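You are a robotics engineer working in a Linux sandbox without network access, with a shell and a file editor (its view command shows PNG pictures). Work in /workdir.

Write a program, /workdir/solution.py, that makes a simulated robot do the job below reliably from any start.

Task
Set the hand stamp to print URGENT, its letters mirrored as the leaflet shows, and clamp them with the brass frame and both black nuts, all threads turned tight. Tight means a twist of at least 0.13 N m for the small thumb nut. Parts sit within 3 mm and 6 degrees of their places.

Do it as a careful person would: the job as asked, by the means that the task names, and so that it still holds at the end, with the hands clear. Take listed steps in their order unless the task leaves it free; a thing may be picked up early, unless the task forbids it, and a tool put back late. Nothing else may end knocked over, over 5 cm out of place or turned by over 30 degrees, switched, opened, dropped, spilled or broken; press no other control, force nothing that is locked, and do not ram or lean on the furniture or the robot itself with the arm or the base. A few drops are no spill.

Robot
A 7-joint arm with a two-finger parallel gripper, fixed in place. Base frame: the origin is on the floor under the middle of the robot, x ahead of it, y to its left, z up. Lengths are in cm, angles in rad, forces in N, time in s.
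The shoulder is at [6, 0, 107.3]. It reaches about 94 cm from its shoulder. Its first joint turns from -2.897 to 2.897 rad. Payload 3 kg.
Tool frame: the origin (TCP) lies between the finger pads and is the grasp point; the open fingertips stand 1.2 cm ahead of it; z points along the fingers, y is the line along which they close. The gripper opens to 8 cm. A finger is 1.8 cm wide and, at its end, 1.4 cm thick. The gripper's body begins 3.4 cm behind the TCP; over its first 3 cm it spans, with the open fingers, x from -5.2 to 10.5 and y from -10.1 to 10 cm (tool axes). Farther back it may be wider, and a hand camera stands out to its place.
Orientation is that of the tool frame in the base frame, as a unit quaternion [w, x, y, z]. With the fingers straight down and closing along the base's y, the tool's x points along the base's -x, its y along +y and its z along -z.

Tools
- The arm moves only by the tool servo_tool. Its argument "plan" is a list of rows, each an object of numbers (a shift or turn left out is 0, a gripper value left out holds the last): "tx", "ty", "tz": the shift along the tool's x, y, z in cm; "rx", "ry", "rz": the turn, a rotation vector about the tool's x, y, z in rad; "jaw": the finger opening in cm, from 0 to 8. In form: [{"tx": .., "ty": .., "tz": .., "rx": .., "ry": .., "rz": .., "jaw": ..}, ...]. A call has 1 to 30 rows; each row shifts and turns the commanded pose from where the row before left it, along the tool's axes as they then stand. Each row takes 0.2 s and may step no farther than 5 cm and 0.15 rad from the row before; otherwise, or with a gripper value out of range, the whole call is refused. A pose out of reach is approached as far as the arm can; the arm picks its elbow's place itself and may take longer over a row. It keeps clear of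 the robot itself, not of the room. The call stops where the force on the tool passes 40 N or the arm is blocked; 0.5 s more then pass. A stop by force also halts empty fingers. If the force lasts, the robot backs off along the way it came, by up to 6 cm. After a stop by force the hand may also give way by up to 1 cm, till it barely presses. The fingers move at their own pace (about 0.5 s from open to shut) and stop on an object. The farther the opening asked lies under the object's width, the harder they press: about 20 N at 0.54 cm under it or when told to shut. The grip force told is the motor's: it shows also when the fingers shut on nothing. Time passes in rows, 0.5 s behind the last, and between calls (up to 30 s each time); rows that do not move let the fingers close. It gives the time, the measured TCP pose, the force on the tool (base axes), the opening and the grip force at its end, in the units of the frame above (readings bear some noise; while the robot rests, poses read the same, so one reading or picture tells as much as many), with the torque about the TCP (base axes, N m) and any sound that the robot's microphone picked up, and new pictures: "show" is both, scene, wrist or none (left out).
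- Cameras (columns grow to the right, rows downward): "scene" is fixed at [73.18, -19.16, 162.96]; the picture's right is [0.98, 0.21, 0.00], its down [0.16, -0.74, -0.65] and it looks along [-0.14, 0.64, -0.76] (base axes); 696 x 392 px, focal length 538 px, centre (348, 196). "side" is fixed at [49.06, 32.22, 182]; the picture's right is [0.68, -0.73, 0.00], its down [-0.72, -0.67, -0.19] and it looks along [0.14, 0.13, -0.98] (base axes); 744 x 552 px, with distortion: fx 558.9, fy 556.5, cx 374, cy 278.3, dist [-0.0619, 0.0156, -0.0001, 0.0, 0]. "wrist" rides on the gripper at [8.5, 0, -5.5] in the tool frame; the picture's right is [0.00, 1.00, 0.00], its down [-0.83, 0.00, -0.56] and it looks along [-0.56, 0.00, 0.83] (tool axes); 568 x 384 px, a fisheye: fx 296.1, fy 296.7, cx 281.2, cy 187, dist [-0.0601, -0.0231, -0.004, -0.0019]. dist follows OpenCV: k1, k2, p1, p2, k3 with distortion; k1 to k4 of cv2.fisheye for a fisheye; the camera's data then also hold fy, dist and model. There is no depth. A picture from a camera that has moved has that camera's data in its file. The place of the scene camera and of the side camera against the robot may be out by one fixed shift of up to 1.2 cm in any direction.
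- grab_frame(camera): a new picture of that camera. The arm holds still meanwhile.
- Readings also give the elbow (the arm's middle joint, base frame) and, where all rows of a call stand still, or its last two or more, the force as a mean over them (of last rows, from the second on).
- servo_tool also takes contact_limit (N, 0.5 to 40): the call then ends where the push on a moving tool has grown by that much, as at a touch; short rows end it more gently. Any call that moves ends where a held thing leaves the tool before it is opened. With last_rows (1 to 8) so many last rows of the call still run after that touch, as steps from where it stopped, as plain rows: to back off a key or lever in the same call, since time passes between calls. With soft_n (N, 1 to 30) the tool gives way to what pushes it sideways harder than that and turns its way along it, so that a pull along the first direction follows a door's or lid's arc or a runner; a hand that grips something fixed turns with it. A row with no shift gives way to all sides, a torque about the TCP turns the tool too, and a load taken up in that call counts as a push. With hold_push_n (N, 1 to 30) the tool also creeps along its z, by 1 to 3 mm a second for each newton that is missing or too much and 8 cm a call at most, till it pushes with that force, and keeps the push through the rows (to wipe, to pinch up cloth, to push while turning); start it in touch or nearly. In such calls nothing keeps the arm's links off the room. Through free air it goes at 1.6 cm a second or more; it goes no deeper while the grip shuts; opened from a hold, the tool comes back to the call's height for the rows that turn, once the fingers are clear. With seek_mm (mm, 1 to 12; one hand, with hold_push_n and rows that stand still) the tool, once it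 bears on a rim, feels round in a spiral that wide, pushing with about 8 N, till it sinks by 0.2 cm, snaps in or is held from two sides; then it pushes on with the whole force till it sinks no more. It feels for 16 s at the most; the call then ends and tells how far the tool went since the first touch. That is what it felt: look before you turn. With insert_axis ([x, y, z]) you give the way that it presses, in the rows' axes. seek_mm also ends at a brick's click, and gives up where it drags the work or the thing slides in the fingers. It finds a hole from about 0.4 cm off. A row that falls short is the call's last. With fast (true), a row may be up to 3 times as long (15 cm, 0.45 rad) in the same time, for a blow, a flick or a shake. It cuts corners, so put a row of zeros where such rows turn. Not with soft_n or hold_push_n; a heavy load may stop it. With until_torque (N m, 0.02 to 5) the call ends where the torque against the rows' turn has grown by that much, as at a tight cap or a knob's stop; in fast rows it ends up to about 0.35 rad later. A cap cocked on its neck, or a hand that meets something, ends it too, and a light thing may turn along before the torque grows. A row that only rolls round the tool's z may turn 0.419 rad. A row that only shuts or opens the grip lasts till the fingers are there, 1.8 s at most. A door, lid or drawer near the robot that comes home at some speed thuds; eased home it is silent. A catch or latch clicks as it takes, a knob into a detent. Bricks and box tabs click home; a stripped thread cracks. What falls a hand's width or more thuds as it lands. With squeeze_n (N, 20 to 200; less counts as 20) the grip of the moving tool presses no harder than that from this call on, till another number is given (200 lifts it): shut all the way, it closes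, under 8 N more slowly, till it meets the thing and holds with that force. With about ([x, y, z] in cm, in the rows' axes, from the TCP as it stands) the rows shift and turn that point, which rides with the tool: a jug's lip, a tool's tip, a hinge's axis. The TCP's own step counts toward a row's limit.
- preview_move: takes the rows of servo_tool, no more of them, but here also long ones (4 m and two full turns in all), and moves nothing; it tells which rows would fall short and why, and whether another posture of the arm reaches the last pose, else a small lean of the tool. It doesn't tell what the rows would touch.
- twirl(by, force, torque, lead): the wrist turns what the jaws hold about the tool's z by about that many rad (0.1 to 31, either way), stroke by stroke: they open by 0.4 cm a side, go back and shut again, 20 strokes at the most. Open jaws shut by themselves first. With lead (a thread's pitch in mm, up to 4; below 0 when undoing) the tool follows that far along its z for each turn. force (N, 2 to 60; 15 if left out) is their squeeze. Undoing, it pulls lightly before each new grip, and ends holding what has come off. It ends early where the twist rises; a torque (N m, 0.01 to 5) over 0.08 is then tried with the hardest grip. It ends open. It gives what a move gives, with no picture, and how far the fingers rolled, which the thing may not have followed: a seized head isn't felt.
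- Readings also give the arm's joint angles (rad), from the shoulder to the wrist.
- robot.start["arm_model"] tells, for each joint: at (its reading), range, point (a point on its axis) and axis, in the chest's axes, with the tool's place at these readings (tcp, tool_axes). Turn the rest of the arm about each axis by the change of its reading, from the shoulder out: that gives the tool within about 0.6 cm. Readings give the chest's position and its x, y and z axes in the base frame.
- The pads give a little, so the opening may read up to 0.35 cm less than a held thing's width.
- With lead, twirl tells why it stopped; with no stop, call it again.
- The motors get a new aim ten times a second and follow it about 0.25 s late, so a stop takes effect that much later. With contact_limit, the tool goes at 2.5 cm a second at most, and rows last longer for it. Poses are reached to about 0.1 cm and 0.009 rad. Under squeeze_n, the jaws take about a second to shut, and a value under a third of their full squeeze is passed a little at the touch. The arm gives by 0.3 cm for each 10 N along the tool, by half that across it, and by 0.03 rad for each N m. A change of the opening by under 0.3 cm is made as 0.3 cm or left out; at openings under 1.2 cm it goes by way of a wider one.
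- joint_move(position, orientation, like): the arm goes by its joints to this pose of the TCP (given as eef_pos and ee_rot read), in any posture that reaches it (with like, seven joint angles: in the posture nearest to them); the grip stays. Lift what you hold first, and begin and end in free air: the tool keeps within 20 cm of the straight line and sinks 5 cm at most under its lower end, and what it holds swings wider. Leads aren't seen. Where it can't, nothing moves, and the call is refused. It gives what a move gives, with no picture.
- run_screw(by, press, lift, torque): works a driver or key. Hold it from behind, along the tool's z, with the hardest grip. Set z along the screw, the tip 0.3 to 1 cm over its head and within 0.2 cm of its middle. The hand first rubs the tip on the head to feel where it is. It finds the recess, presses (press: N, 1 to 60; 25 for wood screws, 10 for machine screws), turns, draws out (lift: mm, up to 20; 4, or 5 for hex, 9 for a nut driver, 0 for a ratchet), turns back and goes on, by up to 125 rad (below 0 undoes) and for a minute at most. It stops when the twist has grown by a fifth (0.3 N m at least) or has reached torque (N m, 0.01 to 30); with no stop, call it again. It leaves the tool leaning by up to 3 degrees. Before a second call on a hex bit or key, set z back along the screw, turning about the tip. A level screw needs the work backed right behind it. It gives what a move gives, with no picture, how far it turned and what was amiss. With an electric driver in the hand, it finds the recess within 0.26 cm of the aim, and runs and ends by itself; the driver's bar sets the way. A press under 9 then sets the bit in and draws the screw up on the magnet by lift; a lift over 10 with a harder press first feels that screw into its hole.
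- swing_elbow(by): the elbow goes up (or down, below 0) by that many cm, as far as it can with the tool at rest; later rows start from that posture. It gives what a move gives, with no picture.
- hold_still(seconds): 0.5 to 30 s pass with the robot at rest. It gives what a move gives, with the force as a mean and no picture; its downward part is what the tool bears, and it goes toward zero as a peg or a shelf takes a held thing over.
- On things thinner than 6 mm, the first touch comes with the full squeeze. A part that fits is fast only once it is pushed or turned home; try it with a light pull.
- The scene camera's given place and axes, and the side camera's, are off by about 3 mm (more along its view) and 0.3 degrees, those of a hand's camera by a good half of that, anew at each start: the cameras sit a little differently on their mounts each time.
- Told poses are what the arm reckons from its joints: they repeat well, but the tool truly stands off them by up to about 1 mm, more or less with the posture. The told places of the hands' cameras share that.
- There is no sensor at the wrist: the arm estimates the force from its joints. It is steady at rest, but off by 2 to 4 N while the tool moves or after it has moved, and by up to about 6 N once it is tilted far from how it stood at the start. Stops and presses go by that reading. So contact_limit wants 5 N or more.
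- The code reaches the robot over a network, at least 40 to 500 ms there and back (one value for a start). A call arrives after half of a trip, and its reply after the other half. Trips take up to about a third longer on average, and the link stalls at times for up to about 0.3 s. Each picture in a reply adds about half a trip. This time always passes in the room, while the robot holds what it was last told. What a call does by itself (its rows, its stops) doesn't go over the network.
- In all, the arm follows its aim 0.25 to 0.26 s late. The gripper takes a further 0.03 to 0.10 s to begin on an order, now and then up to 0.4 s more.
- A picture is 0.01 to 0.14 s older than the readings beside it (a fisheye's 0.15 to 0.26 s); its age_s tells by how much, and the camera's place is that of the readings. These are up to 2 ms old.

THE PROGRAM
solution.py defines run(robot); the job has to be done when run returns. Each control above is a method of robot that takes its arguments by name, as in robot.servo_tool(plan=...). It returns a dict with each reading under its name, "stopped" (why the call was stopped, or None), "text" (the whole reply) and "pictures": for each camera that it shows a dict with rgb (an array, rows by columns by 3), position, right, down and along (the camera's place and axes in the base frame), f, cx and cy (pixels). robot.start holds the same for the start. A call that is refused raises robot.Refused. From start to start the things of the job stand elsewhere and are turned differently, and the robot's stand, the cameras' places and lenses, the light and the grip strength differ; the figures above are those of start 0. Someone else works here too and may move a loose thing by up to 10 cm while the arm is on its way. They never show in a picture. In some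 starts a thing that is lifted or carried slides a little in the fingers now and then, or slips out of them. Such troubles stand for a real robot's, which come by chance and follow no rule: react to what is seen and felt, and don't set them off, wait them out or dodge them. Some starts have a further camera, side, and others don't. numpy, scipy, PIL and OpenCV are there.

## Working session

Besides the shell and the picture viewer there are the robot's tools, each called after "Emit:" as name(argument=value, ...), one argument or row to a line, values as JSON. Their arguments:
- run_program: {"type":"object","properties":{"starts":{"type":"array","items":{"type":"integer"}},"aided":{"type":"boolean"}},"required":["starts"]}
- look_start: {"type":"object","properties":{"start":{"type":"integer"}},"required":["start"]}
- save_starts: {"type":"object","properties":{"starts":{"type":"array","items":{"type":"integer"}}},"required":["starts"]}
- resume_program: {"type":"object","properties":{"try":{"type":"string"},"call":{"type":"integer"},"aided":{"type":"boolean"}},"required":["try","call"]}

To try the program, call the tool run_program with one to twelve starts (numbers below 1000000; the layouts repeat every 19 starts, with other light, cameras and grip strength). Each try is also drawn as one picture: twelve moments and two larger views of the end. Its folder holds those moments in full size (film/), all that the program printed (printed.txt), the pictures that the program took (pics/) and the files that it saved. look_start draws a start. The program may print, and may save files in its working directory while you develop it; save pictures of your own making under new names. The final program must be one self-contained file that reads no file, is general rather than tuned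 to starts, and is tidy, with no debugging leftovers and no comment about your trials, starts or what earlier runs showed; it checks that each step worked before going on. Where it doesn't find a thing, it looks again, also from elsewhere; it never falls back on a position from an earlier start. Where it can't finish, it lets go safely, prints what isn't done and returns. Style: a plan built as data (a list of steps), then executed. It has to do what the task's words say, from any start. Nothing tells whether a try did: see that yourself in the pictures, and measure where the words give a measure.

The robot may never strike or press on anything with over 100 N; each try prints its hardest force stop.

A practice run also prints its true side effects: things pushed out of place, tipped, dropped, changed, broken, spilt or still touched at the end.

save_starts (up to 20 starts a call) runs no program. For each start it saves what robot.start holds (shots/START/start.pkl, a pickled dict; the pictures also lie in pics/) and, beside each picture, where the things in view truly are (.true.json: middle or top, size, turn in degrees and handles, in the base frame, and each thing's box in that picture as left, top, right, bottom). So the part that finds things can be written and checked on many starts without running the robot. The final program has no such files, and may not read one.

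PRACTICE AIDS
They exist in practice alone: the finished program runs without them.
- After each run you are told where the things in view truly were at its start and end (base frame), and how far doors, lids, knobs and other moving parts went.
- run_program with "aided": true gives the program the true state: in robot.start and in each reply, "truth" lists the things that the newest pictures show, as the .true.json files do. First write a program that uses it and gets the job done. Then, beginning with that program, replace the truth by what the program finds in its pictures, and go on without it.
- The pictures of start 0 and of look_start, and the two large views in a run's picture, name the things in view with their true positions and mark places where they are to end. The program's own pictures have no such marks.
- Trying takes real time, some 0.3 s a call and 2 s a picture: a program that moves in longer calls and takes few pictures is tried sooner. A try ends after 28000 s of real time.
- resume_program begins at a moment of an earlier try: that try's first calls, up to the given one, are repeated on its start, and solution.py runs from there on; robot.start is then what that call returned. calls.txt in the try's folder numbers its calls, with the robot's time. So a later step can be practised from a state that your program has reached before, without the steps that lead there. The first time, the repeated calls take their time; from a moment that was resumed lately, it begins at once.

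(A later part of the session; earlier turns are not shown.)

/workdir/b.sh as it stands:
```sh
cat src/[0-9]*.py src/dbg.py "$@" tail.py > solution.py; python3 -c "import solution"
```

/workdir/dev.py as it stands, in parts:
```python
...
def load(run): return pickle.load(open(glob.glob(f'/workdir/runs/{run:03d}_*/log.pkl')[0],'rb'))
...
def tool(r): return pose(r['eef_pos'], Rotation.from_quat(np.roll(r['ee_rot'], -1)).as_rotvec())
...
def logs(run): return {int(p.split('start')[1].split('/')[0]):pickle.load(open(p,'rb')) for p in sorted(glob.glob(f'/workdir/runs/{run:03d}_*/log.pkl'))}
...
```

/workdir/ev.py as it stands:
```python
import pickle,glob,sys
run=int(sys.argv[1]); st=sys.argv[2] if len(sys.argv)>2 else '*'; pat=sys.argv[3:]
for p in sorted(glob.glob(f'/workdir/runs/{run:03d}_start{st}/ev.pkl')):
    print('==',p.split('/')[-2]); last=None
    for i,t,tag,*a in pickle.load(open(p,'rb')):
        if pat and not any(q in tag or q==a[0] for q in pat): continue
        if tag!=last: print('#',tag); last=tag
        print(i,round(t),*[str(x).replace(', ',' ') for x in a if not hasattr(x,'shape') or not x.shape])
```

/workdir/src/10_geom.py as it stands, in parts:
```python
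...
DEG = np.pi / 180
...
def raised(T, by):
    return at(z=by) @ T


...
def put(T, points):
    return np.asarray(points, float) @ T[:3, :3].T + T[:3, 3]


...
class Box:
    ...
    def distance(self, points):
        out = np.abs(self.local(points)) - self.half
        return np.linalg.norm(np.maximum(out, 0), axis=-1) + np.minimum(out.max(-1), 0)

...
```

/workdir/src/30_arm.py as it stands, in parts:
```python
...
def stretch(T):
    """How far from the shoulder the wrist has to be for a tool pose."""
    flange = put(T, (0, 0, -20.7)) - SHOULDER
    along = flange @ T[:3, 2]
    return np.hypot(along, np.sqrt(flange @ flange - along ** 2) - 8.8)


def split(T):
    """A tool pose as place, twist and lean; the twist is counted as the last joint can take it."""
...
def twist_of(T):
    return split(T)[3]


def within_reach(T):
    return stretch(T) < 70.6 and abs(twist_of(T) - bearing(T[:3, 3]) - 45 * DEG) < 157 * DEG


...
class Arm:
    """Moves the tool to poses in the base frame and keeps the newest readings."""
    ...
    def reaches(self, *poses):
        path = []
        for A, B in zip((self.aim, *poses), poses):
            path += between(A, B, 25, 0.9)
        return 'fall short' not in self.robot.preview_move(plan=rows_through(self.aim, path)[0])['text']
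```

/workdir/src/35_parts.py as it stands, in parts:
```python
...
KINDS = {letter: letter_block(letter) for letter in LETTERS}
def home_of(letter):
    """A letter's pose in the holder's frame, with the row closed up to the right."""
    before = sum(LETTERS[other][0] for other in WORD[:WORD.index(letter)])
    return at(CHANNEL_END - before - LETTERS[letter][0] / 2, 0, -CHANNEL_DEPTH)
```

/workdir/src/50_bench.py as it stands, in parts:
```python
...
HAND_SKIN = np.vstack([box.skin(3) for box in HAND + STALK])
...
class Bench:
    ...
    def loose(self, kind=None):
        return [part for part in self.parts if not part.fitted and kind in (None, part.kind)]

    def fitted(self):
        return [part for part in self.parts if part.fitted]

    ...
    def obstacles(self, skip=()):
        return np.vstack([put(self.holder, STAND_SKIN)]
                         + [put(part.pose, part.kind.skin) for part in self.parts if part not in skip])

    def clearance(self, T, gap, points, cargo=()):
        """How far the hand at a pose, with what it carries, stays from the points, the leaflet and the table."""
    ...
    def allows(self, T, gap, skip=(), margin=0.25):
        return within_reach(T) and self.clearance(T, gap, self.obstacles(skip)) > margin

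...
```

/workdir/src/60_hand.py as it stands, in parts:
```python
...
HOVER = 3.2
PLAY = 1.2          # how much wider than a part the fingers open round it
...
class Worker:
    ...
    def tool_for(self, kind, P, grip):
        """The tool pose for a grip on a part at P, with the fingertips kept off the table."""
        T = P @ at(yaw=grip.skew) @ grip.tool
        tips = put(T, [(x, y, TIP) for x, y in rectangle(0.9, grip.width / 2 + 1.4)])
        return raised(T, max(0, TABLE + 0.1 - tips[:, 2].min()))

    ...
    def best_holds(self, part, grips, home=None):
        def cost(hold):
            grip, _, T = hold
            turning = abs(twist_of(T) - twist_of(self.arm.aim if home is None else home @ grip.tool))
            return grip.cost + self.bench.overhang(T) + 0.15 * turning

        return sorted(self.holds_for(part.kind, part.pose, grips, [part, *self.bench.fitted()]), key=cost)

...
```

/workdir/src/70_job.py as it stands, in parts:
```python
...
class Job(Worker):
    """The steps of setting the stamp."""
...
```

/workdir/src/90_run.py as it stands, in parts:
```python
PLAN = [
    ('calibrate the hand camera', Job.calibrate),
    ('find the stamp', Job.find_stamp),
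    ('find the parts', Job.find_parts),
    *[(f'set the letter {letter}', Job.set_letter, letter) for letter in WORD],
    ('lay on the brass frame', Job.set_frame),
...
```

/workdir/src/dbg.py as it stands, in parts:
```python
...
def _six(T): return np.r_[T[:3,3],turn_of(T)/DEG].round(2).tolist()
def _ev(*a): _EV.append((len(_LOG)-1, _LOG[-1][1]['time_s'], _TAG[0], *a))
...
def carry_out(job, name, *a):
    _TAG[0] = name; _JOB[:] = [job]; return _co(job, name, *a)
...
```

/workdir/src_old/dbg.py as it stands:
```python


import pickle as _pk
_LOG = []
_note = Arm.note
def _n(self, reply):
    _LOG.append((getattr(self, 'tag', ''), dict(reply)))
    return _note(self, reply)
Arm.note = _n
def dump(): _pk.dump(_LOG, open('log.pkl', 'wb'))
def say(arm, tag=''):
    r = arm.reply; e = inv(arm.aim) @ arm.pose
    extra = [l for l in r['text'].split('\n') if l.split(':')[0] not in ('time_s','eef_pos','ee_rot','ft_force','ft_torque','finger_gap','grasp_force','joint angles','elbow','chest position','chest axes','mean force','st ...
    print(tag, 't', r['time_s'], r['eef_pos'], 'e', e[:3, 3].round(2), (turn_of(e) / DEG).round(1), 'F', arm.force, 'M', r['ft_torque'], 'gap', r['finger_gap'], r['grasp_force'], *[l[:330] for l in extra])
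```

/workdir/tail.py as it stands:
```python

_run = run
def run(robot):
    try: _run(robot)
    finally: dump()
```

Emit:
run_program(
  starts=[37],
  aided=true,
)

```text
start 37: the program ran to its end; ended at 259 s after 168 calls; force stops 0; side effects: none; picture: runs/019_start37/film.png
truly, at the start (base frame, cm): letter u block middle [44.3, 43.5, 75.2], turned 71.0 degrees; letter r block middle [57.2, 28.0, 75.2], turned 54.0 degrees; letter g block middle [31.7, 28.2, 75.2], turned -161.0 degrees; letter e block middle [51.5, 11.2, 75.2], turned 27.0 degrees; letter n block middle [31.6, 42.8, 75.2], turned -130.0 degrees; letter t block middle [63.1, 24.6, 75.2], turned -31.0 degrees; brass frame middle [57.4, 20.0, 75.6], turned -45.0 degrees; small thumb nut middle [50.7, 17.2, 74.5], turned -165.0 degrees; small thumb nut middle [38.3, 27.0, 74.5], turned 21.0 degrees; frame rest middle [57.4, 20.0, 74.7], turned -45.0 degrees
truly, at the end (base frame, cm): letter u block middle [61.8, 36.4, 82.6], turned -45.0 degrees; letter r block middle [60.6, 37.6, 82.6], turned -45.0 degrees; letter g block middle [59.3, 38.9, 82.6], turned -45.0 degrees; letter e block middle [58.1, 40.1, 82.6], turned -45.0 degrees; letter n block middle [56.9, 41.3, 82.6], turned -45.0 degrees; letter t block middle [55.5, 42.7, 82.6], turned -45.0 degrees; brass frame middle [58.7, 39.5, 82.4], turned -45.0 degrees; small thumb nut middle [50.7, 17.2, 74.5], turned -165.0 degrees; small thumb nut middle [38.3, 27.0, 74.5], turned 21.0 degrees; stamp holder middle [58.7, 39.5, 79.5], turned -45.0 degrees; stamp leaflet middle [71.8, 52.7, 87.3], turned -58.0 degrees; letter c block middle [43.2, 36.0, 75.2], turned -49.0 degrees; frame rest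 middle [57.4, 20.0, 74.7], turned -45.0 degrees; letter f block middle [33.8, 34.8, 75.2], turned -39.0 degrees; sender label middle [81.7, 16.9, 80.5], turned 45.0 degrees; green seal middle [85.3, 12.5, 80.6], turned -45.0 degrees
truly, parts that move: white carton right bottom flap turns from 90 (shut) to 0 (open) degrees: -0 at the start, -0 to -0 on the way, -0 at the end; white carton right wall turns from 90 (shut) to 0 (open) degrees: 2 at the start, 2 to 2 on the way, 2 at the end
set the letter T: stopped in row 17: the held thing left the tool; the commanded pose is now the measured one
The stamp is set to URGENT and clamped.
t 258.4 calls 147 cpu 7
```

```bash
cd /workdir && python3 ev.py 19 | cut -c1-150
```

```text
== 019_start37
# find the stamp
4 7 refit_holder [0.06 -0.05 0.0 0.0 0.0 0.13] 1.0
# set the letter U
13 25 take U grip x-0.0 yaw-90 lean-0 skew0 [-12.95 -7.49 -8.2 0.0 0.0 115.76]
14 26 take [0.01 -0.07 0.0 0.0 0.0 -0.51] 1.0
17 30 fit_held [0.01 0.04 0.05 0.09 0.05 -0.0] 0.91
21 44 fit_held [-0.0 0.1 0.05 0.2 -0.0 0.03] 0.79
21 44 refit_holder [0.01 0.08 0.0 0.0 0.0 0.11] 0.98
25 49 release [4.17 -0.05 0.19 0.05 0.01 -0.28] [-1.9 1.0 -1.6]
28 52 find_placed [-0.11 0.01 0.05 0.11 -0.37 -0.36] 0.91
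28 52 find_placed [-0.1 0.1 -0.65 0.1 -0.47 -0.44] 0.91
# set the letter R
30 60 take R grip x-0.1 yaw0 lean-0 skew0 [7.15 -9.27 -8.2 0.0 0.0 99.51]
31 61 take [-0.0 -0.12 0.0 0.0 0.0 -0.49] 0.95
34 66 fit_held [-0.01 0.01 0.01 -0.06 0.46 0.04] 0.86
38 76 fit_held [-0.1 -0.01 -0.17 -0.01 0.85 0.02] 0.87
38 76 refit_holder [-0.0 -0.02 0.0 0.0 0.0 -0.05] 1.0
45 86 release [2.38 -0.02 -0.75 0.0 0.28 0.06] [-0.8 -0.2 -0.8]
48 90 find_placed [0.02 -0.04 0.09 0.08 -1.02 -0.44] 0.91
48 90 find_placed [0.11 -0.06 -0.22 -0.22 0.63 -0.31] 0.38
# set the letter G
49 93 take G grip x-0.0 yaw-180 lean-0 skew0 [-11.03 -27.24 -8.2 -0.0 -0.0 -116.85]
50 94 take [-0.08 0.04 0.0 0.0 0.0 -0.01] 1.0
53 99 fit_held [0.01 -0.0 0.01 0.01 -0.4 0.01] 0.9
57 109 fit_held [0.03 0.0 0.01 -0.0 -0.47 -0.0] 0.87
57 109 refit_holder [0.11 -0.01 0.0 0.0 0.0 -0.06] 0.97
62 117 release [0.63 -0.03 -0.8 -0.19 0.07 -0.03] [-0.8 0.9 0.4]
65 121 find_placed [-0.06 0.0 -0.09 0.11 -0.59 -0.03] 0.92
65 121 find_placed [-0.11 0.03 0.14 -1.09 -0.44 -0.47] 0.04
# set the letter E
66 126 take E grip x-0.2 yaw0 lean-0 skew0 [14.92 -25.08 -8.2 0.0 0.0 71.19]
67 126 take [0.03 -0.06 0.0 0.0 0.0 0.52] 1.0
70 131 fit_held [-0.08 0.0 0.06 -0.02 1.3 0.01] 0.68
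73 139 fit_held [-0.0 -0.0 -0.11 -0.01 -0.07 0.0] 0.76
73 139 refit_holder [-0.1 -0.03 0.0 0.0 0.0 -0.11] 0.98
80 149 release [-1.13 -0.06 -0.78 0.06 0.01 0.08] [-1.4 -0.4 -0.6]
83 153 find_placed [0.07 -0.06 -0.02 0.07 -0.55 -0.19] 0.96
83 153 find_placed [0.42 -0.06 -0.44 0.36 0.34 -0.66] 0.16
# set the letter N
84 157 take N grip x-0.0 yaw-180 lean-0 skew0 [-21.34 -17.05 -8.2 0.0 0.0 -84.12]
85 158 take [0.01 0.05 0.0 0.0 0.0 -0.44] 1.0
88 163 fit_held [-0.01 0.02 0.03 -0.03 -0.16 0.05] 0.81
91 171 fit_held [0.02 -0.0 0.01 0.04 -0.42 0.04] 0.92
91 171 refit_holder [0.0 -0.01 0.0 0.0 0.0 0.21] 1.0
98 182 release [-2.91 0.01 -0.7 0.18 0.22 0.19] [-1.3 0.6 1.6]
101 185 find_placed [-0.13 0.04 -0.1 0.29 -1.31 0.38] 0.91
101 185 find_placed [-0.01 -0.1 0.0 1.1 -1.54 1.3] 0.0
# set the letter T
102 190 take T grip x0.0 yaw90 lean-0 skew0 [13.78 -7.49 -8.2 0.0 0.0 13.2]
103 190 take [0.0 0.07 0.0 0.0 0.0 0.59] 1.0
106 195 fit_held [0.01 0.02 -0.04 -0.32 0.04 0.02] 0.96
108 200 stop stopped in row 17: the held thing left the tool; the commanded pose is [48.76 36.74 87.22] [-1.7 0.4 -2.7] 0.14
112 206 take T grip x0.0 yaw90 lean-0 skew0 [-5.14 -9.49 -8.2 0.0 0.0 0.11]
113 207 take [0.07 0.04 0.0 0.0 0.0 0.08] 1.0
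116 211 fit_held [0.01 0.02 -0.02 -0.6 0.03 0.02] 0.91
119 217 fit_held [-0.0 0.01 -0.01 0.23 -0.02 -0.0] 0.87
119 217 refit_holder [0.05 -0.11 0.0 0.0 0.0 -0.32] 0.86
125 224 release [-4.43 0.02 0.21 0.17 0.13 -0.0] [-0.9 0.5 -0.2]
128 228 find_placed [0.01 0.04 -0.0 -0.51 0.17 -0.15] 1.0
128 228 find_placed [0.0 0.0 0.0 0.0 0.0 -0.0] 0.0
# lay on the brass frame
129 232 take frame grip x-0.0 yaw-180 lean-0 skew0 [12.98 -14.55 -6.76 1.0 -0.12 -0.42]
130 233 take [0.14 0.05 -0.05 -0.03 0.2 0.22] 0.77
133 237 fit_held [-0.03 0.0 -0.01 -0.03 0.2 -0.02] 0.6
136 245 fit_held [0.04 0.0 0.07 0.04 0.16 0.07] 0.66
136 245 refit_holder [0.01 0.07 0.0 0.0 0.0 0.23] 0.97
138 247 fit_held [-0.09 -0.01 -0.0 -0.02 0.11 -0.01] 0.66
143 255 release [0.07 -0.04 0.37 -0.01 0.05 -0.01] [-1.0 1.4 -1.0]
146 258 find_placed [0.17 -0.01 0.05 -0.27 0.18 -0.08] 0.63
146 258 find_placed [0.09 -0.01 -0.98 0.3 0.78 -0.06] 0.55
```

View /workdir/runs/019_start37/film.png

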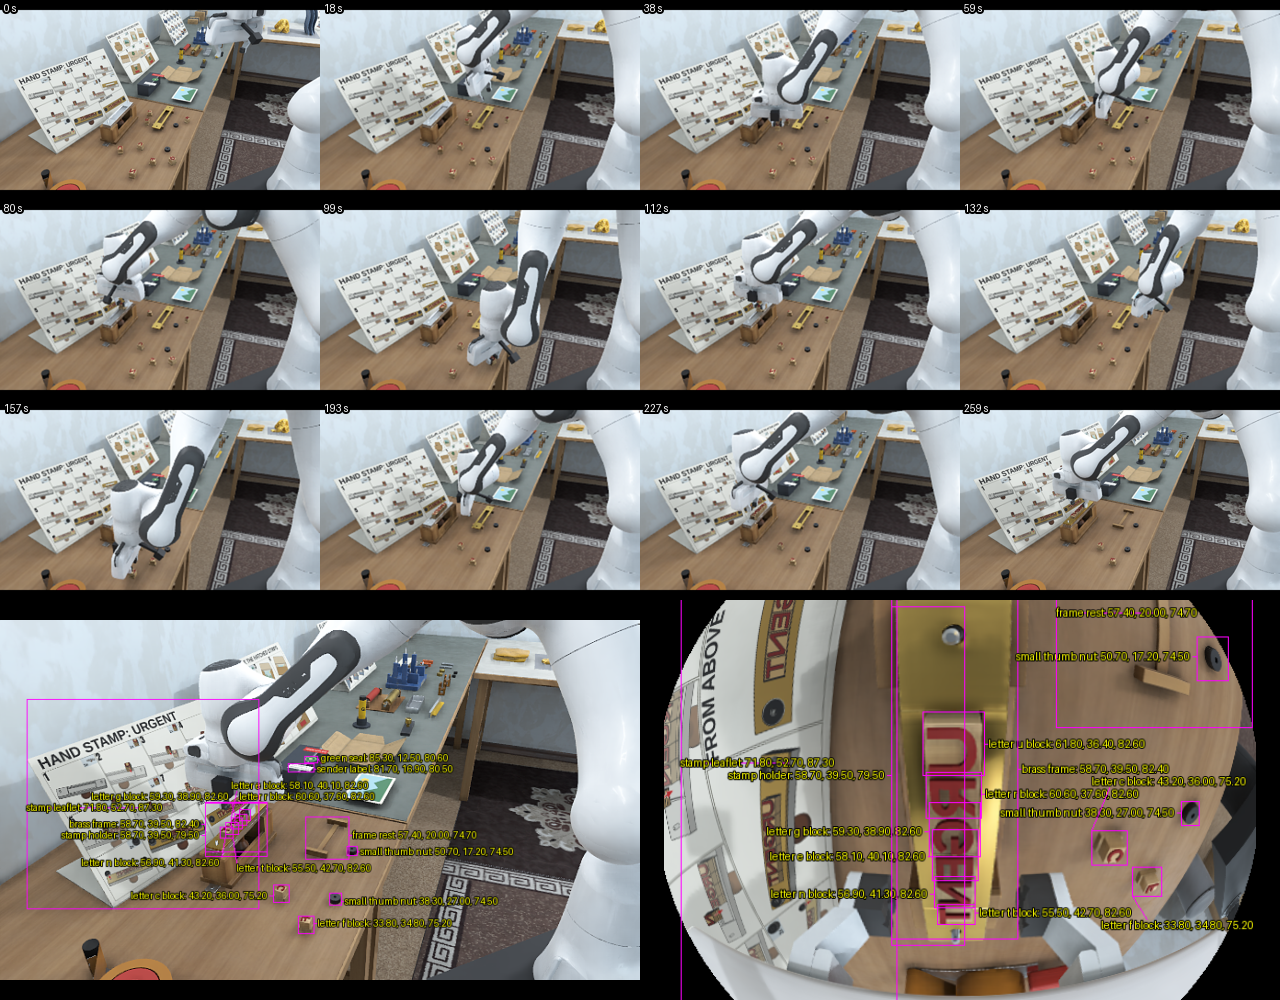

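```bash
cd /workdir && sh b.sh
```

```text
(no output)
```

Emit:
run_program(
  starts=[38,51,45],
  aided=true,
)

```text
start 38: the program ran to its end; ended at 739 s after 301 calls; force stops 1, the hardest at 45 N; side effects: none; picture: runs/020_start38/film.png
truly, at the start (base frame, cm): letter u block middle [65.1, 45.1, 75.2], turned 155.0 degrees; letter r block middle [45.9, 49.6, 75.2], turned 140.0 degrees; letter g block middle [55.5, 48.9, 75.2], turned 40.0 degrees; letter e block middle [63.8, 28.1, 75.2], turned 162.0 degrees; letter n block middle [59.7, 36.6, 75.2], turned 71.0 degrees; letter t block middle [67.2, 35.5, 75.2], turned -169.0 degrees; brass frame middle [79.7, 33.0, 75.6], turned -50.0 degrees; small thumb nut middle [72.3, 43.6, 74.5], turned 110.0 degrees; small thumb nut middle [68.0, 26.3, 74.5], turned 72.0 degrees
truly, at the end (base frame, cm): letter u block middle [79.4, 47.3, 82.6], turned -45.0 degrees; letter r block middle [78.1, 48.5, 82.6], turned -45.0 degrees; letter g block middle [76.9, 49.8, 82.6], turned -45.0 degrees; letter e block middle [75.7, 51.0, 82.6], turned -45.0 degrees; letter n block middle [74.4, 52.2, 82.6], turned 135.0 degrees; letter t block middle [73.2, 53.5, 82.6], turned -45.0 degrees; brass frame middle [76.3, 50.2, 82.4], turned -45.0 degrees; small thumb nut middle [82.0, 44.6, 83.1], turned 90.0 degrees; small thumb nut middle [68.0, 26.3, 74.5], turned 72.0 degrees; stamp holder middle [76.4, 50.3, 79.5], turned -45.0 degrees; frame rest middle [79.7, 33.0, 74.7], turned -50.0 degrees; letter c block middle [60.9, 46.6, 75.2], turned -49.0 degrees; sender label middle [99.3, 27.5, 80.5], turned 45.0 degrees; stamp leaflet middle [90.9, 71.1, 87.3], turned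 -53.0 degrees; green seal middle [103.0, 23.1, 80.6], turned -45.0 degrees; sticker feeder middle [105.3, 25.4, 77.2], turned -45.0 degrees
truly, parts that move: white carton right bottom flap turns from 90 (shut) to 0 (open) degrees: -0 at the start, -0 to -0 on the way, -0 at the end; white carton right wall turns from 90 (shut) to 0 (open) degrees: 2 at the start, 2 to 2 on the way, 2 at the end
set the letter G: stopped in row 22: the held thing left the tool; the commanded pose is now the measured one
tighten the right nut: stopped in row 28: the held thing left the tool; the commanded pose is now the measured one
tighten the right nut: stopped in row 8: the held thing left the tool; the commanded pose is now the measured one
tighten the right nut: stopped in row 2: the held thing left the tool; the commanded pose is now the measured one
tighten the right nut: stopped in row 6: the held thing left the tool; the commanded pose is now the measured one
tighten the right nut: stopped in row 2: the force on the tool passed its limit at 45 N (the readings are from after the stop); the commanded pose is now the measured one
Not done: tighten the right nut, set on the left nut, tighten the left nut, inspect the stamp
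t 739.1 calls 271 cpu 10

start 51: the program ran to its end; ended at 67 s after 46 calls; force stops 0; side effects: none; picture: runs/020_start51/film.png
truly, at the start (base frame, cm): letter u block middle [58.5, 42.0, 75.2], turned 32.0 degrees; letter r block middle [82.2, 25.0, 75.2], turned 113.0 degrees; letter g block middle [64.8, 33.2, 75.2], turned 82.0 degrees; letter e block middle [53.3, 46.6, 75.2], turned 83.0 degrees; letter n block middle [48.0, 29.0, 75.2], turned -25.0 degrees; letter t block middle [60.1, 49.0, 75.2], turned -2.0 degrees; brass frame middle [73.2, 21.6, 75.6], turned -45.0 degrees; small thumb nut middle [57.3, 21.2, 74.5], turned 52.0 degrees; small thumb nut middle [72.1, 11.3, 74.5], turned -80.0 degrees; red tape gun middle [40.7, 59.6, 76.9], turned 55.0 degrees; white carton right bottom flap middle [17.7, 68.6, 74.4], turned to -0.0 degrees (shut 90.0, open 0.0)
truly, at the end (base frame, cm): letter u block middle [75.7, 36.7, 82.6], turned -45.0 degrees; letter r block middle [82.2, 25.0, 75.2], turned 113.0 degrees; letter g block middle [64.8, 33.2, 75.2], turned 82.0 degrees; letter e block middle [53.3, 46.6, 75.2], turned 83.0 degrees; letter n block middle [48.0, 29.0, 75.2], turned -25.0 degrees; letter t block middle [60.1, 49.0, 75.2], turned -2.0 degrees; brass frame middle [73.2, 21.6, 75.6], turned -45.0 degrees; small thumb nut middle [57.3, 21.2, 74.5], turned 52.0 degrees; small thumb nut middle [72.1, 11.3, 74.5], turned -80.0 degrees; stamp holder middle [72.8, 39.6, 79.5], turned -45.0 degrees; stamp leaflet middle [85.5, 48.7, 87.3], turned -47.0 degrees; frame rest middle [73.2, 21.6, 74.7], turned -45.0 degrees; letter c block middle [57.3, 36.0, 75.2], turned -49.0 degrees; sender label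 middle [95.8, 16.9, 80.5], turned 45.0 degrees; letter f block middle [47.9, 34.8, 75.2], turned -39.0 degrees; green seal middle [99.5, 12.5, 80.6], turned -45.0 degrees
truly, parts that move: white carton right bottom flap turns from 90 (shut) to 0 (open) degrees: -0 at the start, -0 to -0 on the way, -0 at the end; white carton right top flap turns from 90 (shut) to 0 (open) degrees: -0 at the start, -0 to -0 on the way, -0 at the end; white carton right wall turns from 90 (shut) to 0 (open) degrees: 2 at the start, 2 to 2 on the way, 2 at the end
set the letter R: the hand has no room at the R
set the letter R: the hand has no room at the R
set the letter R: the hand has no room at the R
set the letter R: the hand has no room at the R
set the letter R: the hand has no room at the R
Not done: set the letter R, set the letter G, set the letter E, set the letter N, set the letter T, lay on the brass frame, set on the right nut, tighten the right nut, set on the left nut, tighten the left nut, inspect the stamp
t 66.7 calls 40 cpu 5

start 45: the program ran to its end; ended at 395 s after 256 calls; force stops 0; side effects: none; picture: runs/020_start45/film.png
truly, at the start (base frame, cm): letter u block middle [38.3, 65.0, 75.2], turned 174.0 degrees; letter r block middle [43.3, 28.4, 75.2], turned 103.0 degrees; letter g block middle [34.4, 43.2, 75.2], turned -109.0 degrees; letter e block middle [50.6, 18.9, 75.2], turned -112.0 degrees; letter n block middle [48.4, 47.7, 75.2], turned -81.0 degrees; letter t block middle [34.7, 33.1, 75.2], turned 111.0 degrees; brass frame middle [54.4, 35.4, 75.6], turned -23.0 degrees; small thumb nut middle [26.9, 55.7, 74.5], turned 163.0 degrees; small thumb nut middle [53.9, 24.2, 74.5], turned 8.0 degrees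; letter f block middle [30.3, 45.4, 75.2], turned -39.0 degrees; letter c block middle [39.7, 46.6, 75.2], turned -49.0 degrees; stamp holder middle [55.2, 50.2, 79.5], turned -45.0 degrees; red tape gun middle [23.0, 70.2, 76.9], turned 55.0 degrees
truly, at the end (base frame, cm): letter u block middle [58.2, 47.1, 82.6], turned -44.0 degrees; letter r block middle [57.0, 48.4, 82.6], turned -44.0 degrees; letter g block middle [55.7, 49.6, 82.6], turned -45.0 degrees; letter e block middle [54.5, 50.8, 82.6], turned -45.0 degrees; letter n block middle [53.2, 52.1, 82.6], turned -45.0 degrees; letter t block middle [51.9, 53.3, 82.6], turned -45.0 degrees; brass frame middle [55.2, 50.1, 82.4], turned 135.0 degrees; small thumb nut middle [26.9, 55.7, 74.5], turned 163.0 degrees; small thumb nut middle [60.8, 44.5, 83.6], turned 25.0 degrees; stamp holder middle [55.2, 50.2, 79.5], turned -45.0 degrees; frame rest middle [54.4, 35.4, 74.7], turned -23.0 degrees; stamp leaflet middle [66.9, 65.4, 87.3], turned -35.0 degrees; letter c block middle [39.7, 46.6, 75.2], turned -49.0 degrees; sender label middle [78.1, 27.5, 80.5], turned 45.0 degrees; green seal middle [81.8, 23.1, 80.6], turned -45.0 degrees; sticker feeder middle [84.1, 25.4, 77.2], turned -45.0 degrees
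truly, parts that move: white carton right top flap turns from 90 (shut) to 0 (open) degrees: -0 at the start, -0 to -0 on the way, -0 at the end; white carton right bottom flap turns from 90 (shut) to 0 (open) degrees: -0 at the start, -0 to -0 on the way, -0 at the end; white carton right wall turns from 90 (shut) to 0 (open) degrees: 2 at the start, 2 to 2 on the way, 2 at the end
tighten the right nut: row 2 steps farther than a row can; nothing moved
tighten the right nut: row 2 steps farther than a row can; nothing moved
tighten the right nut: row 2 steps farther than a row can; nothing moved
tighten the right nut: row 2 steps farther than a row can; nothing moved
tighten the right nut: row 2 steps farther than a row can; nothing moved
Not done: tighten the right nut, set on the left nut, tighten the left nut, inspect the stamp
t 395.1 calls 219 cpu 10
```

```bash
cd /workdir && python3 ev.py 20 38 nut frame | cut -c1-170; python3 ev.py 20 38 stop shift set_down take| grep -v " take \[" | head -50 | cut -c1-130; python3 ev.py 20 45 nut frame "letter N" | cut -c1-150
```

```text
== 020_start38
# lay on the brass frame
142 276 take frame grip x-7.3 yaw-90 lean32 skew0 [14.6 -9.82 -6.79 -0.54 -0.1 -5.37]
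143 276 take [-0.09 -0.02 -0.09 -0.06 -0.32 0.26] 0.94
146 281 fit_held [0.0 -0.03 0.01 -0.37 -0.2 -0.16] 0.9
149 288 fit_held [0.01 -0.01 -0.05 -0.42 -0.0 -0.04] 0.9
149 288 refit_holder [0.01 -0.06 0.0 0.0 0.0 -0.03] 0.99
151 290 fit_held [0.0 -0.01 -0.01 0.21 -0.1 0.0] 0.87
156 297 release [0.02 0.08 1.36 -0.28 4.86 0.12] [-0.5 -2.8 1.7]
159 301 find_placed [-0.08 -0.0 -0.18 -0.81 -0.85 0.23] 0.68
159 301 find_placed [-0.02 0.1 -1.01 1.43 -1.29 0.34] 0.61
# set on the right nut
160 304 take nut grip x-0.1 yaw-105 lean45 skew0 [1.83 -7.65 -8.2 0.0 0.0 0.06]
161 304 take [-0.02 0.13 0.0 0.0 0.0 0.0] 0.82
164 309 fit_held [-0.01 -0.03 -0.21 0.92 -0.01 -0.0] 0.85
167 316 fit_held [-0.0 -0.01 -0.11 0.57 -0.01 -0.0] 0.69
167 316 follow_frame [-0.04 0.06 0.0 0.0 0.0 0.13] 0.87
172 323 release [7.97 0.0 0.73 -0.22 0.38 -0.23] [-1.6 -4.6 3.3]
175 327 find_placed [0.0 0.02 -0.16 0.0 0.0 0.0] 0.75
# tighten the right nut
177 330 follow_frame [-0.06 0.02 0.0 0.0 0.0 0.12] 0.77
182 347 stop stopped in row 28: the held thing left the tool; the commanded pose is [82.17 44.84 85.27] [-0.9 -2.8 4.8] 0.11
186 352 follow_frame [0.03 -0.08 0.0 0.0 0.0 -0.16] 0.76
187 355 stop stopped in row 2: the force on the tool changed by as much as was aske [81.82 44.33 85.19] [-0.9 -4.1 4.5] 0.13
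189 365 stop stopped in row 8: the held thing left the tool; the commanded pose is  [82.17 44.58 85.46] [0.0 -1.5 3.2] 0.06
193 371 follow_frame [0.08 -0.01 0.0 0.0 0.0 0.27] 0.84
235 600 stop stopped in row 2: the held thing left the tool; the commanded pose is  [81.52 44.02 85.04] [-2.0 -3.8 4.2] -0.05
239 606 follow_frame [-0.02 0.0 0.0 0.0 0.0 -0.22] 0.79
259 724 stop stopped in row 6: the held thing left the tool; the commanded pose is  [81.41 44.44 85.01] [-0.4 -2.2 3.3] -0.06
263 730 follow_frame [-0.1 0.07 0.0 0.0 0.0 0.07] 0.82
268 736 stop stopped in row 2: the force on the tool passed its limit at 45 N (the  [81.61 44.71 85.0] [-1.7 -4.8 5.9] 0.13
== 020_start38
# set the letter U
13 27 shift U
14 33 take U grip x-0.0 yaw-90 lean-0 skew0 [-4.39 -11.53 -8.2 -0.0 -0.0 -160.1]
19 40 set_down [-6.0 -26.0 -8.2 -0.0 -0.0 -150.0]
26 53 take U grip x-0.0 yaw-90 lean35 skew0 [-6.0 -26.0 -8.2 -0.0 -0.0 -150.0]
# set the letter R
43 86 take R grip x-0.0 yaw-90 lean35 skew0 [-21.05 -22.04 -8.2 -0.0 -0.0 -175.12]
# set the letter G
63 130 take G grip x-0.0 yaw-90 lean35 skew0 [-13.61 -15.73 -8.2 0.0 0.0 87.65]
69 142 stop stopped in row 22: the held thing left the tool; the commanded pose is [52.49 38.82 80.05] [2.0 2.8 -1.3] 0.21
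73 148 take G grip x-0.0 yaw-90 lean35 skew0 [-9.28 -25.11 -8.2 0.0 0.0 170.1]
# set the letter E
90 183 take E grip x-0.0 yaw-90 lean35 skew0 [6.88 -24.51 -8.2 -0.0 -0.0 -153.27]
# set the letter N
109 216 take N grip x-0.0 yaw-90 lean35 skew0 [-2.13 -21.47 -8.2 0.0 0.0 -63.85]
# set the letter T
125 246 take T grip x-0.0 yaw-90 lean35 skew0 [3.97 -16.88 -8.2 -0.0 -0.0 -124.16]
# lay on the brass frame
142 276 take frame grip x-7.3 yaw-90 lean32 skew0 [14.6 -9.82 -6.79 -0.54 -0.1 -5.37]
# set on the right nut
160 304 take nut grip x-0.1 yaw-105 lean45 skew0 [1.83 -7.65 -8.2 0.0 0.0 0.06]
# tighten the right nut
182 347 stop stopped in row 28: the held thing left the tool; the commanded pose is [82.17 44.84 85.27] [-0.9 -2.8 4.8] 0.11
187 355 stop stopped in row 2: the force on the tool changed by as much as was aske [81.82 44.33 85.19] [-0.9 -4.1 4.5] 0.13
189 365 stop stopped in row 8: the held thing left the tool; the commanded pose is  [82.17 44.58 85.46] [0.0 -1.5 3.2] 0.06
235 600 stop stopped in row 2: the held thing left the tool; the commanded pose is  [81.52 44.02 85.04] [-2.0 -3.8 4.2] -0.05
259 724 stop stopped in row 6: the held thing left the tool; the commanded pose is  [81.41 44.44 85.01] [-0.4 -2.2 3.3] -0.06
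268 736 stop stopped in row 2: the force on the tool passed its limit at 45 N (the  [81.61 44.71 85.0] [-1.7 -4.8 5.9] 0.13
== 020_start45
# set the letter N
97 184 shift N
98 187 take N grip x0.0 yaw90 lean40 skew15 [-2.94 -6.49 -8.2 0.0 0.0 143.72]
99 188 take [0.04 0.09 0.0 0.0 0.0 0.27] 1.0
102 192 fit_held [-0.0 -0.0 0.25 -0.26 0.02 -0.06] 0.91
103 194 set_down [-2.0 -17.0 -8.2 0.0 0.0 150.0]
105 198 fit_held [0.0 -0.03 0.11 -0.02 0.03 -0.07] 0.84
107 201 release [-1.95 -16.92 -8.1 -0.38 0.05 150.03] [-1.0 -0.7 -1.1]
110 208 take N grip x-0.0 yaw-180 lean-0 skew0 [-2.0 -17.0 -8.2 0.0 0.0 -30.0]
111 209 take [0.1 0.06 0.0 0.0 0.0 -0.85] 1.0
114 214 fit_held [-0.01 0.01 0.1 -0.0 0.19 0.05] 0.97
117 221 fit_held [0.0 0.01 -0.01 -0.01 -0.31 0.01] 0.92
117 221 refit_holder [0.0 0.01 0.0 0.0 0.0 -0.17] 0.98
124 231 release [-2.89 0.03 -0.7 -0.04 -0.01 0.08] [0.4 -1.4 -2.3]
127 235 find_placed [-0.05 0.04 -0.06 0.18 -0.74 0.03] 0.87
127 235 find_placed [-0.09 -0.12 0.13 -1.13 -1.16 -0.64] 0.0
# lay on the brass frame
147 275 take frame grip x7.3 yaw-90 lean32 skew0 [10.0 -10.87 -6.87 0.56 -0.12 -157.5]
148 276 take [0.07 0.06 0.09 -0.22 -0.0 0.03] 0.72
151 280 fit_held [-0.03 -0.01 -0.06 -1.6 0.11 -0.09] 0.79
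155 294 fit_held [0.03 -0.02 -0.51 -1.88 -0.54 -0.31] 0.83
155 294 refit_holder [-0.0 0.03 0.0 0.0 0.0 0.15] 0.99
157 296 fit_held [0.0 -0.0 0.02 0.36 -0.31 0.04] 0.78
162 302 release [-0.02 0.0 1.39 0.01 -4.93 -0.02] [-1.7 0.3 -2.4]
165 306 find_placed [0.05 0.02 -0.06 -0.47 0.49 0.12] 0.85
165 306 find_placed [0.03 0.04 -1.17 -0.01 -0.05 0.26] 0.84
# set on the right nut
167 319 take nut grip x-0.0 yaw0 lean-0 skew0 [17.41 -19.25 -8.2 0.0 0.0 -15.04]
168 320 take [0.0 -0.01 0.0 0.0 0.0 -0.0] 0.61
171 324 fit_held [0.04 0.0 -0.03 -0.0 1.62 0.0] 0.67
174 331 fit_held [0.0 0.0 0.01 -0.0 -0.35 -0.0] 0.5
174 331 follow_frame [0.09 0.05 0.0 0.0 0.0 -0.13] 0.81
179 338 release [7.91 -0.08 0.87 0.05 0.08 0.01] [-0.6 -2.0 1.3]
182 343 find_placed [0.05 -0.05 -0.08 0.0 0.0 0.0] 0.71
# tighten the right nut
185 352 follow_frame [0.02 0.01 0.0 0.0 0.0 -0.06] 0.79
193 362 follow_frame [0.01 -0.04 0.0 0.0 0.0 0.0] 0.74
200 371 follow_frame [-0.03 0.01 0.0 0.0 0.0 0.16] 0.8
208 381 follow_frame [0.04 0.03 0.0 0.0 0.0 -0.02] 0.73
214 389 follow_frame [-0.05 -0.01 0.0 0.0 0.0 -0.14] 0.8
```

```bash
cd /workdir && cat > t.py <<'E'
from dev import *
L=logs(20)[38]
for i in list(range(176,200))+list(range(214,271)):
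    t,r=L[i]; T=tool(r); n=[(th['centre'][2],th['yaw']) for th in r.get('truth',[]) if 'nut' in th['name'] and th['centre'][2]>80]
    print(i,r['time_s'],round(twist_of(T)/DEG+45,1),r['eef_pos'],r['finger_gap'],round(r['grasp_force']),r['ft_torque'][2],n,(r['stopped'] or '')[:30])
E
python3 t.py
```

```text
176 328.7 275.0 [81.93, 44.54, 86.5] 3.25 0 0.07 [(83.6, 108.0)] 
177 329.5 275.0 [81.91, 44.57, 86.5] 3.25 0 0.06 [(83.6, 108.0)] 
178 331.3 274.9 [81.89, 44.66, 85.13] 3.25 0 0.18 [(83.6, 108.0)] 
179 332.5 274.9 [81.93, 44.61, 85.13] 3.25 1 0.1 [(83.6, 108.0)] 
180 333.6 274.6 [82.04, 44.47, 85.1] 3.25 0 -0.23 [(83.6, 108.0)] 
181 334.7 275.1 [81.92, 44.6, 85.13] 3.25 1 -0.24 [(83.6, 108.0)] 
182 347.3 272.3 [82.17, 44.84, 85.27] 2.52 6 0.11 [(83.6, 67.0)] stopped in row 28: the held th
183 348.7 271.8 [82.19, 44.72, 85.19] 3.46 0 0.17 [(83.6, 67.0)] 
184 350.4 271.8 [82.17, 44.75, 88.34] 3.46 0 -0.12 [(83.6, 67.0)] 
185 351.7 274.9 [81.8, 44.52, 86.34] 3.15 0 -0.02 [(83.6, 67.0)] 
186 352.5 274.9 [81.81, 44.51, 86.37] 3.15 0 -0.01 [(83.6, 67.0)] 
187 354.6 274.7 [81.82, 44.33, 85.19] 3.15 0 0.13 [(83.6, 67.0)] stopped in row 2: the force on
188 362.3 270.1 [82.16, 44.69, 85.17] 1.85 18 0.12 [(83.7, 7.0)] 
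189 364.6 236.7 [82.17, 44.58, 85.46] 1.78 0 0.06 [(83.5, -33.0)] stopped in row 8: the held thi
190 366.1 236.5 [82.32, 44.51, 85.46] 2.69 0 0.08 [(83.5, -34.0)] 
191 367.7 236.5 [82.31, 44.54, 88.65] 2.69 0 -0.13 [(83.5, -34.0)] 
192 370.1 274.9 [81.96, 44.31, 86.54] 3.18 0 0.18 [(83.5, -34.0)] 
193 371.0 274.8 [81.96, 44.33, 86.53] 3.18 0 0.22 [(83.5, -34.0)] 
194 372.8 274.7 [82.02, 44.24, 85.16] 3.18 0 0.23 [(83.5, -34.0)] 
195 373.9 275.2 [81.99, 44.35, 85.15] 3.18 0 0.19 [(83.5, -34.0)] 
196 375.0 275.2 [81.98, 44.34, 85.13] 3.18 0 0.24 [(83.5, -34.0)] 
197 376.1 274.9 [81.97, 44.34, 85.11] 3.18 0 0.19 [(83.5, -34.0)] 
198 384.0 270.2 [81.92, 44.34, 84.58] 2.1 21 0.11 [(83.5, -87.0)] 
199 391.3 259.9 [81.92, 44.39, 84.48] 2.1 21 0.07 [(83.5, -157.0)] 
214 501.2 250.2 [81.65, 44.27, 84.52] 2.06 18 0.01 [(83.3, -38.0)] 
215 508.6 240.0 [81.63, 44.3, 84.54] 2.1 18 0.04 [(83.3, -109.0)] 
216 516.2 229.8 [81.52, 44.35, 84.5] 2.03 18 0.03 [(83.3, -176.0)] 
217 523.6 219.8 [81.56, 44.43, 84.52] 2.1 19 0.05 [(83.3, 113.0)] 
218 530.7 214.9 [81.53, 44.46, 84.51] 2.1 21 -0.11 [(83.3, 49.0)] 
219 538.1 220.0 [81.51, 44.38, 84.48] 2.62 0 -0.05 [(83.2, -10.0)] 
220 545.4 230.1 [81.47, 44.38, 84.56] 2.62 0 -0.06 [(83.2, -79.0)] 
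221 553.3 240.1 [81.41, 44.29, 84.53] 2.62 0 -0.06 [(83.2, -151.0)] 
222 561.3 250.1 [81.45, 44.26, 84.55] 2.59 0 -0.05 [(83.2, 148.0)] 
223 563.2 274.9 [81.47, 44.18, 84.53] 2.59 0 -0.07 [(83.2, 148.0)] 
224 564.7 274.8 [81.53, 44.09, 84.53] 1.99 37 -0.13 [(83.2, 156.0)] 
225 567.4 249.9 [81.42, 44.25, 84.54] 1.99 36 0.01 [(83.2, 131.0)] 
226 568.8 250.0 [81.42, 44.25, 84.54] 2.59 0 0.05 [(83.2, 131.0)] 
227 570.5 274.9 [81.53, 44.16, 84.61] 2.59 0 -0.04 [(83.2, 131.0)] 
228 578.5 269.9 [81.5, 44.06, 84.51] 1.99 17 0.03 [(83.2, 49.0)] 
229 586.1 259.9 [81.41, 44.14, 84.59] 1.99 17 0.0 [(83.1, -33.0)] 
230 591.7 275.0 [81.45, 44.13, 84.56] 2.59 0 0.01 [(83.1, -78.0)] 
231 593.2 275.0 [81.5, 43.99, 84.51] 1.99 37 0.15 [(83.1, -89.0)] 
232 595.8 250.2 [81.3, 44.21, 84.5] 1.96 37 0.01 [(83.1, -114.0)] 
233 597.3 250.2 [81.33, 44.2, 84.61] 2.55 0 -0.04 [(83.1, -113.0)] 
234 599.0 275.0 [81.43, 44.11, 84.61] 2.55 0 0.02 [(83.1, -114.0)] 
235 600.3 275.1 [81.52, 44.02, 85.04] 1.75 0 -0.05 [(83.1, -114.0)] stopped in row 2: the held thi
236 601.8 275.1 [81.54, 44.1, 85.04] 2.66 0 0.01 [(83.1, -114.0)] 
237 603.5 275.1 [81.52, 44.06, 88.24] 2.66 0 -0.02 [(83.1, -114.0)] 
238 604.7 275.2 [81.81, 44.46, 86.46] 3.18 0 -0.13 [(83.1, -114.0)] 
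239 605.6 275.1 [81.82, 44.44, 86.49] 3.18 0 -0.13 [(83.1, -114.0)] 
240 607.4 275.0 [81.9, 44.41, 85.15] 3.18 0 0.3 [(83.1, -114.0)] 
241 608.5 274.6 [81.9, 44.38, 85.15] 3.18 1 0.1 [(83.1, -114.0)] 
242 609.6 274.9 [81.89, 44.41, 85.13] 3.18 1 0.05 [(83.1, -114.0)] 
243 610.7 275.1 [81.92, 44.39, 85.11] 3.18 0 0.06 [(83.1, -114.0)] 
244 618.0 270.2 [81.85, 44.43, 84.52] 2.1 22 0.04 [(83.1, -155.0)] 
245 625.6 260.0 [81.8, 44.41, 84.56] 2.03 18 0.06 [(83.1, 140.0)] 
246 633.5 250.2 [81.76, 44.46, 84.51] 2.03 18 0.04 [(83.1, 99.0)] 
247 640.9 240.3 [81.73, 44.46, 84.53] 2.06 18 0.23 [(83.1, 93.0)] 
248 648.2 230.3 [81.68, 44.46, 84.52] 2.1 19 0.18 [(83.1, 93.0)] 
249 655.3 219.9 [81.62, 44.51, 84.51] 2.1 19 0.1 [(83.1, 92.0)] 
250 662.6 214.8 [81.6, 44.56, 84.52] 2.06 18 -0.05 [(83.1, 92.0)] 
251 670.3 219.9 [81.55, 44.56, 84.48] 2.55 0 -0.1 [(83.1, 92.0)] 
252 677.8 230.0 [81.54, 44.51, 84.47] 2.55 0 -0.07 [(83.1, 91.0)] 
253 685.2 240.2 [81.56, 44.47, 84.53] 2.62 0 0.13 [(83.1, 91.0)] 
254 692.6 250.1 [81.56, 44.42, 84.53] 2.59 0 0.0 [(83.1, 91.0)] 
255 700.0 260.0 [81.6, 44.44, 84.54] 2.62 0 -0.01 [(83.1, 91.0)] 
256 707.4 270.0 [81.57, 44.38, 84.45] 2.55 0 0.12 [(83.1, 90.0)] 
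257 714.5 275.2 [81.58, 44.34, 84.52] 2.59 0 -0.17 [(83.1, 90.0)] 
258 721.9 270.4 [81.63, 44.19, 84.57] 2.06 18 0.03 [(83.1, 89.0)] 
259 724.0 242.9 [81.41, 44.44, 85.01] 1.78 0 -0.06 [(83.1, 90.0)] stopped in row 6: the held thi
260 725.5 242.9 [81.41, 44.44, 85.01] 2.69 0 0.02 [(83.1, 90.0)] 
261 727.1 242.9 [81.48, 44.5, 88.16] 2.69 0 -0.17 [(83.1, 90.0)] 
262 729.2 275.0 [81.88, 44.44, 86.49] 3.18 0 0.11 [(83.1, 90.0)] 
263 730.1 275.0 [81.88, 44.45, 86.49] 3.18 0 0.1 [(83.1, 90.0)] 
264 731.9 274.9 [81.93, 44.44, 85.16] 3.18 0 0.2 [(83.1, 90.0)] 
265 733.0 274.9 [81.94, 44.44, 85.14] 3.18 0 0.29 [(83.1, 90.0)] 
266 734.1 275.3 [81.93, 44.45, 85.14] 3.18 0 0.2 [(83.1, 90.0)] 
267 735.2 275.0 [81.93, 44.45, 85.12] 3.15 0 0.21 [(83.1, 90.0)] 
268 736.2 275.3 [81.61, 44.71, 85.0] 1.75 0 0.13 [(83.1, 90.0)] stopped in row 2: the force on
269 737.5 275.0 [81.76, 44.67, 85.05] 2.62 0 0.07 [(83.1, 90.0)] 
270 739.1 275.1 [81.7, 44.74, 88.06] 2.66 0 -0.11 [(83.1, 90.0)] 
```

```bash
cd /workdir && cat >> src/dbg.py <<'E'
_PV = []
_re = Arm.reaches
def _r(self, *p):
    ok = _re(self, *p); _PV.append(ok)
    if not ok: _ev('preview no', _six(p[-1]))
    return ok
Arm.reaches = _r
_d = dump
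def dump(): _pk.dump(_PV, open('pv.pkl', 'wb')); _d()
E
cat > replay.py <<'E'
from dev import *
import os
class End(Exception): pass
class Fake:
    class Refused(Exception): pass
    def __init__(s,run,st,upto=None):
        d=f'/workdir/runs/{run:03d}_start{st}/'; s.L=pickle.load(open(d+'log.pkl','rb')); s.i=0; s.start=s.L[0][1]; s.upto=upto or len(s.L)-1
        s.pv=pickle.load(open(d+'pv.pkl','rb')) if os.path.exists(d+'pv.pkl') else []
    def servo_tool(s,**k):
        if s.i>=s.upto: raise End
        s.i+=1; return s.L[s.i][1]
    def preview_move(s,**k): return {'text':'ok' if (s.pv.pop(0) if s.pv else True) else 'fall short'}
def replay(run,st,upto=None):
    """needs the same src as the run, up to that call"""
    job=Job(Fake(run,st,upto))
    try:
        for step in PLAN:
            if not carry_out(job,*step): break
    except End: pass
    return job
E
cat > t.py <<'E'
from replay import *
job=replay(20,51,29); b=job.bench
part=b.loose(KINDS['R'])[0]; kind=part.kind; home=b.holder@home_of('R')
grips=[g for g in kind.grips if all(b.allows(raised(home,z)@g.tool,g.width+PLAY,b.fitted(),.1) for z in (.3 if g.across else 1,HOVER))]
G=lambda g:(split(g.tool)[[3,5]]/DEG).round().tolist()+[round(g.skew/DEG)]
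print([G(g) for g in grips]); print([G(h[0]) for h in job.best_holds(part,kind.rough_grips)])
for g in kind.rough_grips:
    if g.skew==0:
        T=job.tool_for(kind,part.pose,g); print(G(g),round(stretch(T),1),within_reach(T),round(b.clearance(T,3,b.obstacles([part])),2),round(b.leaflet.distance(put(T,HAND_SKIN)).min(),1))
E
python3 t.py
```

```text
set the letter R: the hand has no room at the R
[[0.0, -0.0, 0], [180.0, -0.0, 0], [90.0, -0.0, 0], [-90.0, -0.0, 0], [-90.0, 20.0, 0], [-90.0, 35.0, 0]]
[]
[0.0, -0.0, 0] 72.1 False 0.61 1.3
[0.0, 20.0, 0] 72.0 False -0.75 0.6
[0.0, 40.0, 0] 72.8 False -1.37 -0.1
[90.0, -0.0, 0] 72.1 False -1.94 1.3
[90.0, 20.0, 0] 66.3 True -1.91 4.7
[90.0, 40.0, 0] 63.3 True -1.4 8.5
[180.0, -0.0, 0] 72.1 False -1.71 1.3
[180.0, 20.0, 0] 73.1 False 1.19 2.1
[180.0, 40.0, 0] 75.0 False 1.5 2.5
[-90.0, -0.0, 0] 72.1 False -1.94 5.6
[-90.0, 20.0, 0] 79.6 False -1.9 2.2
[-90.0, 40.0, 0] 87.4 False -4.83 -4.1
```

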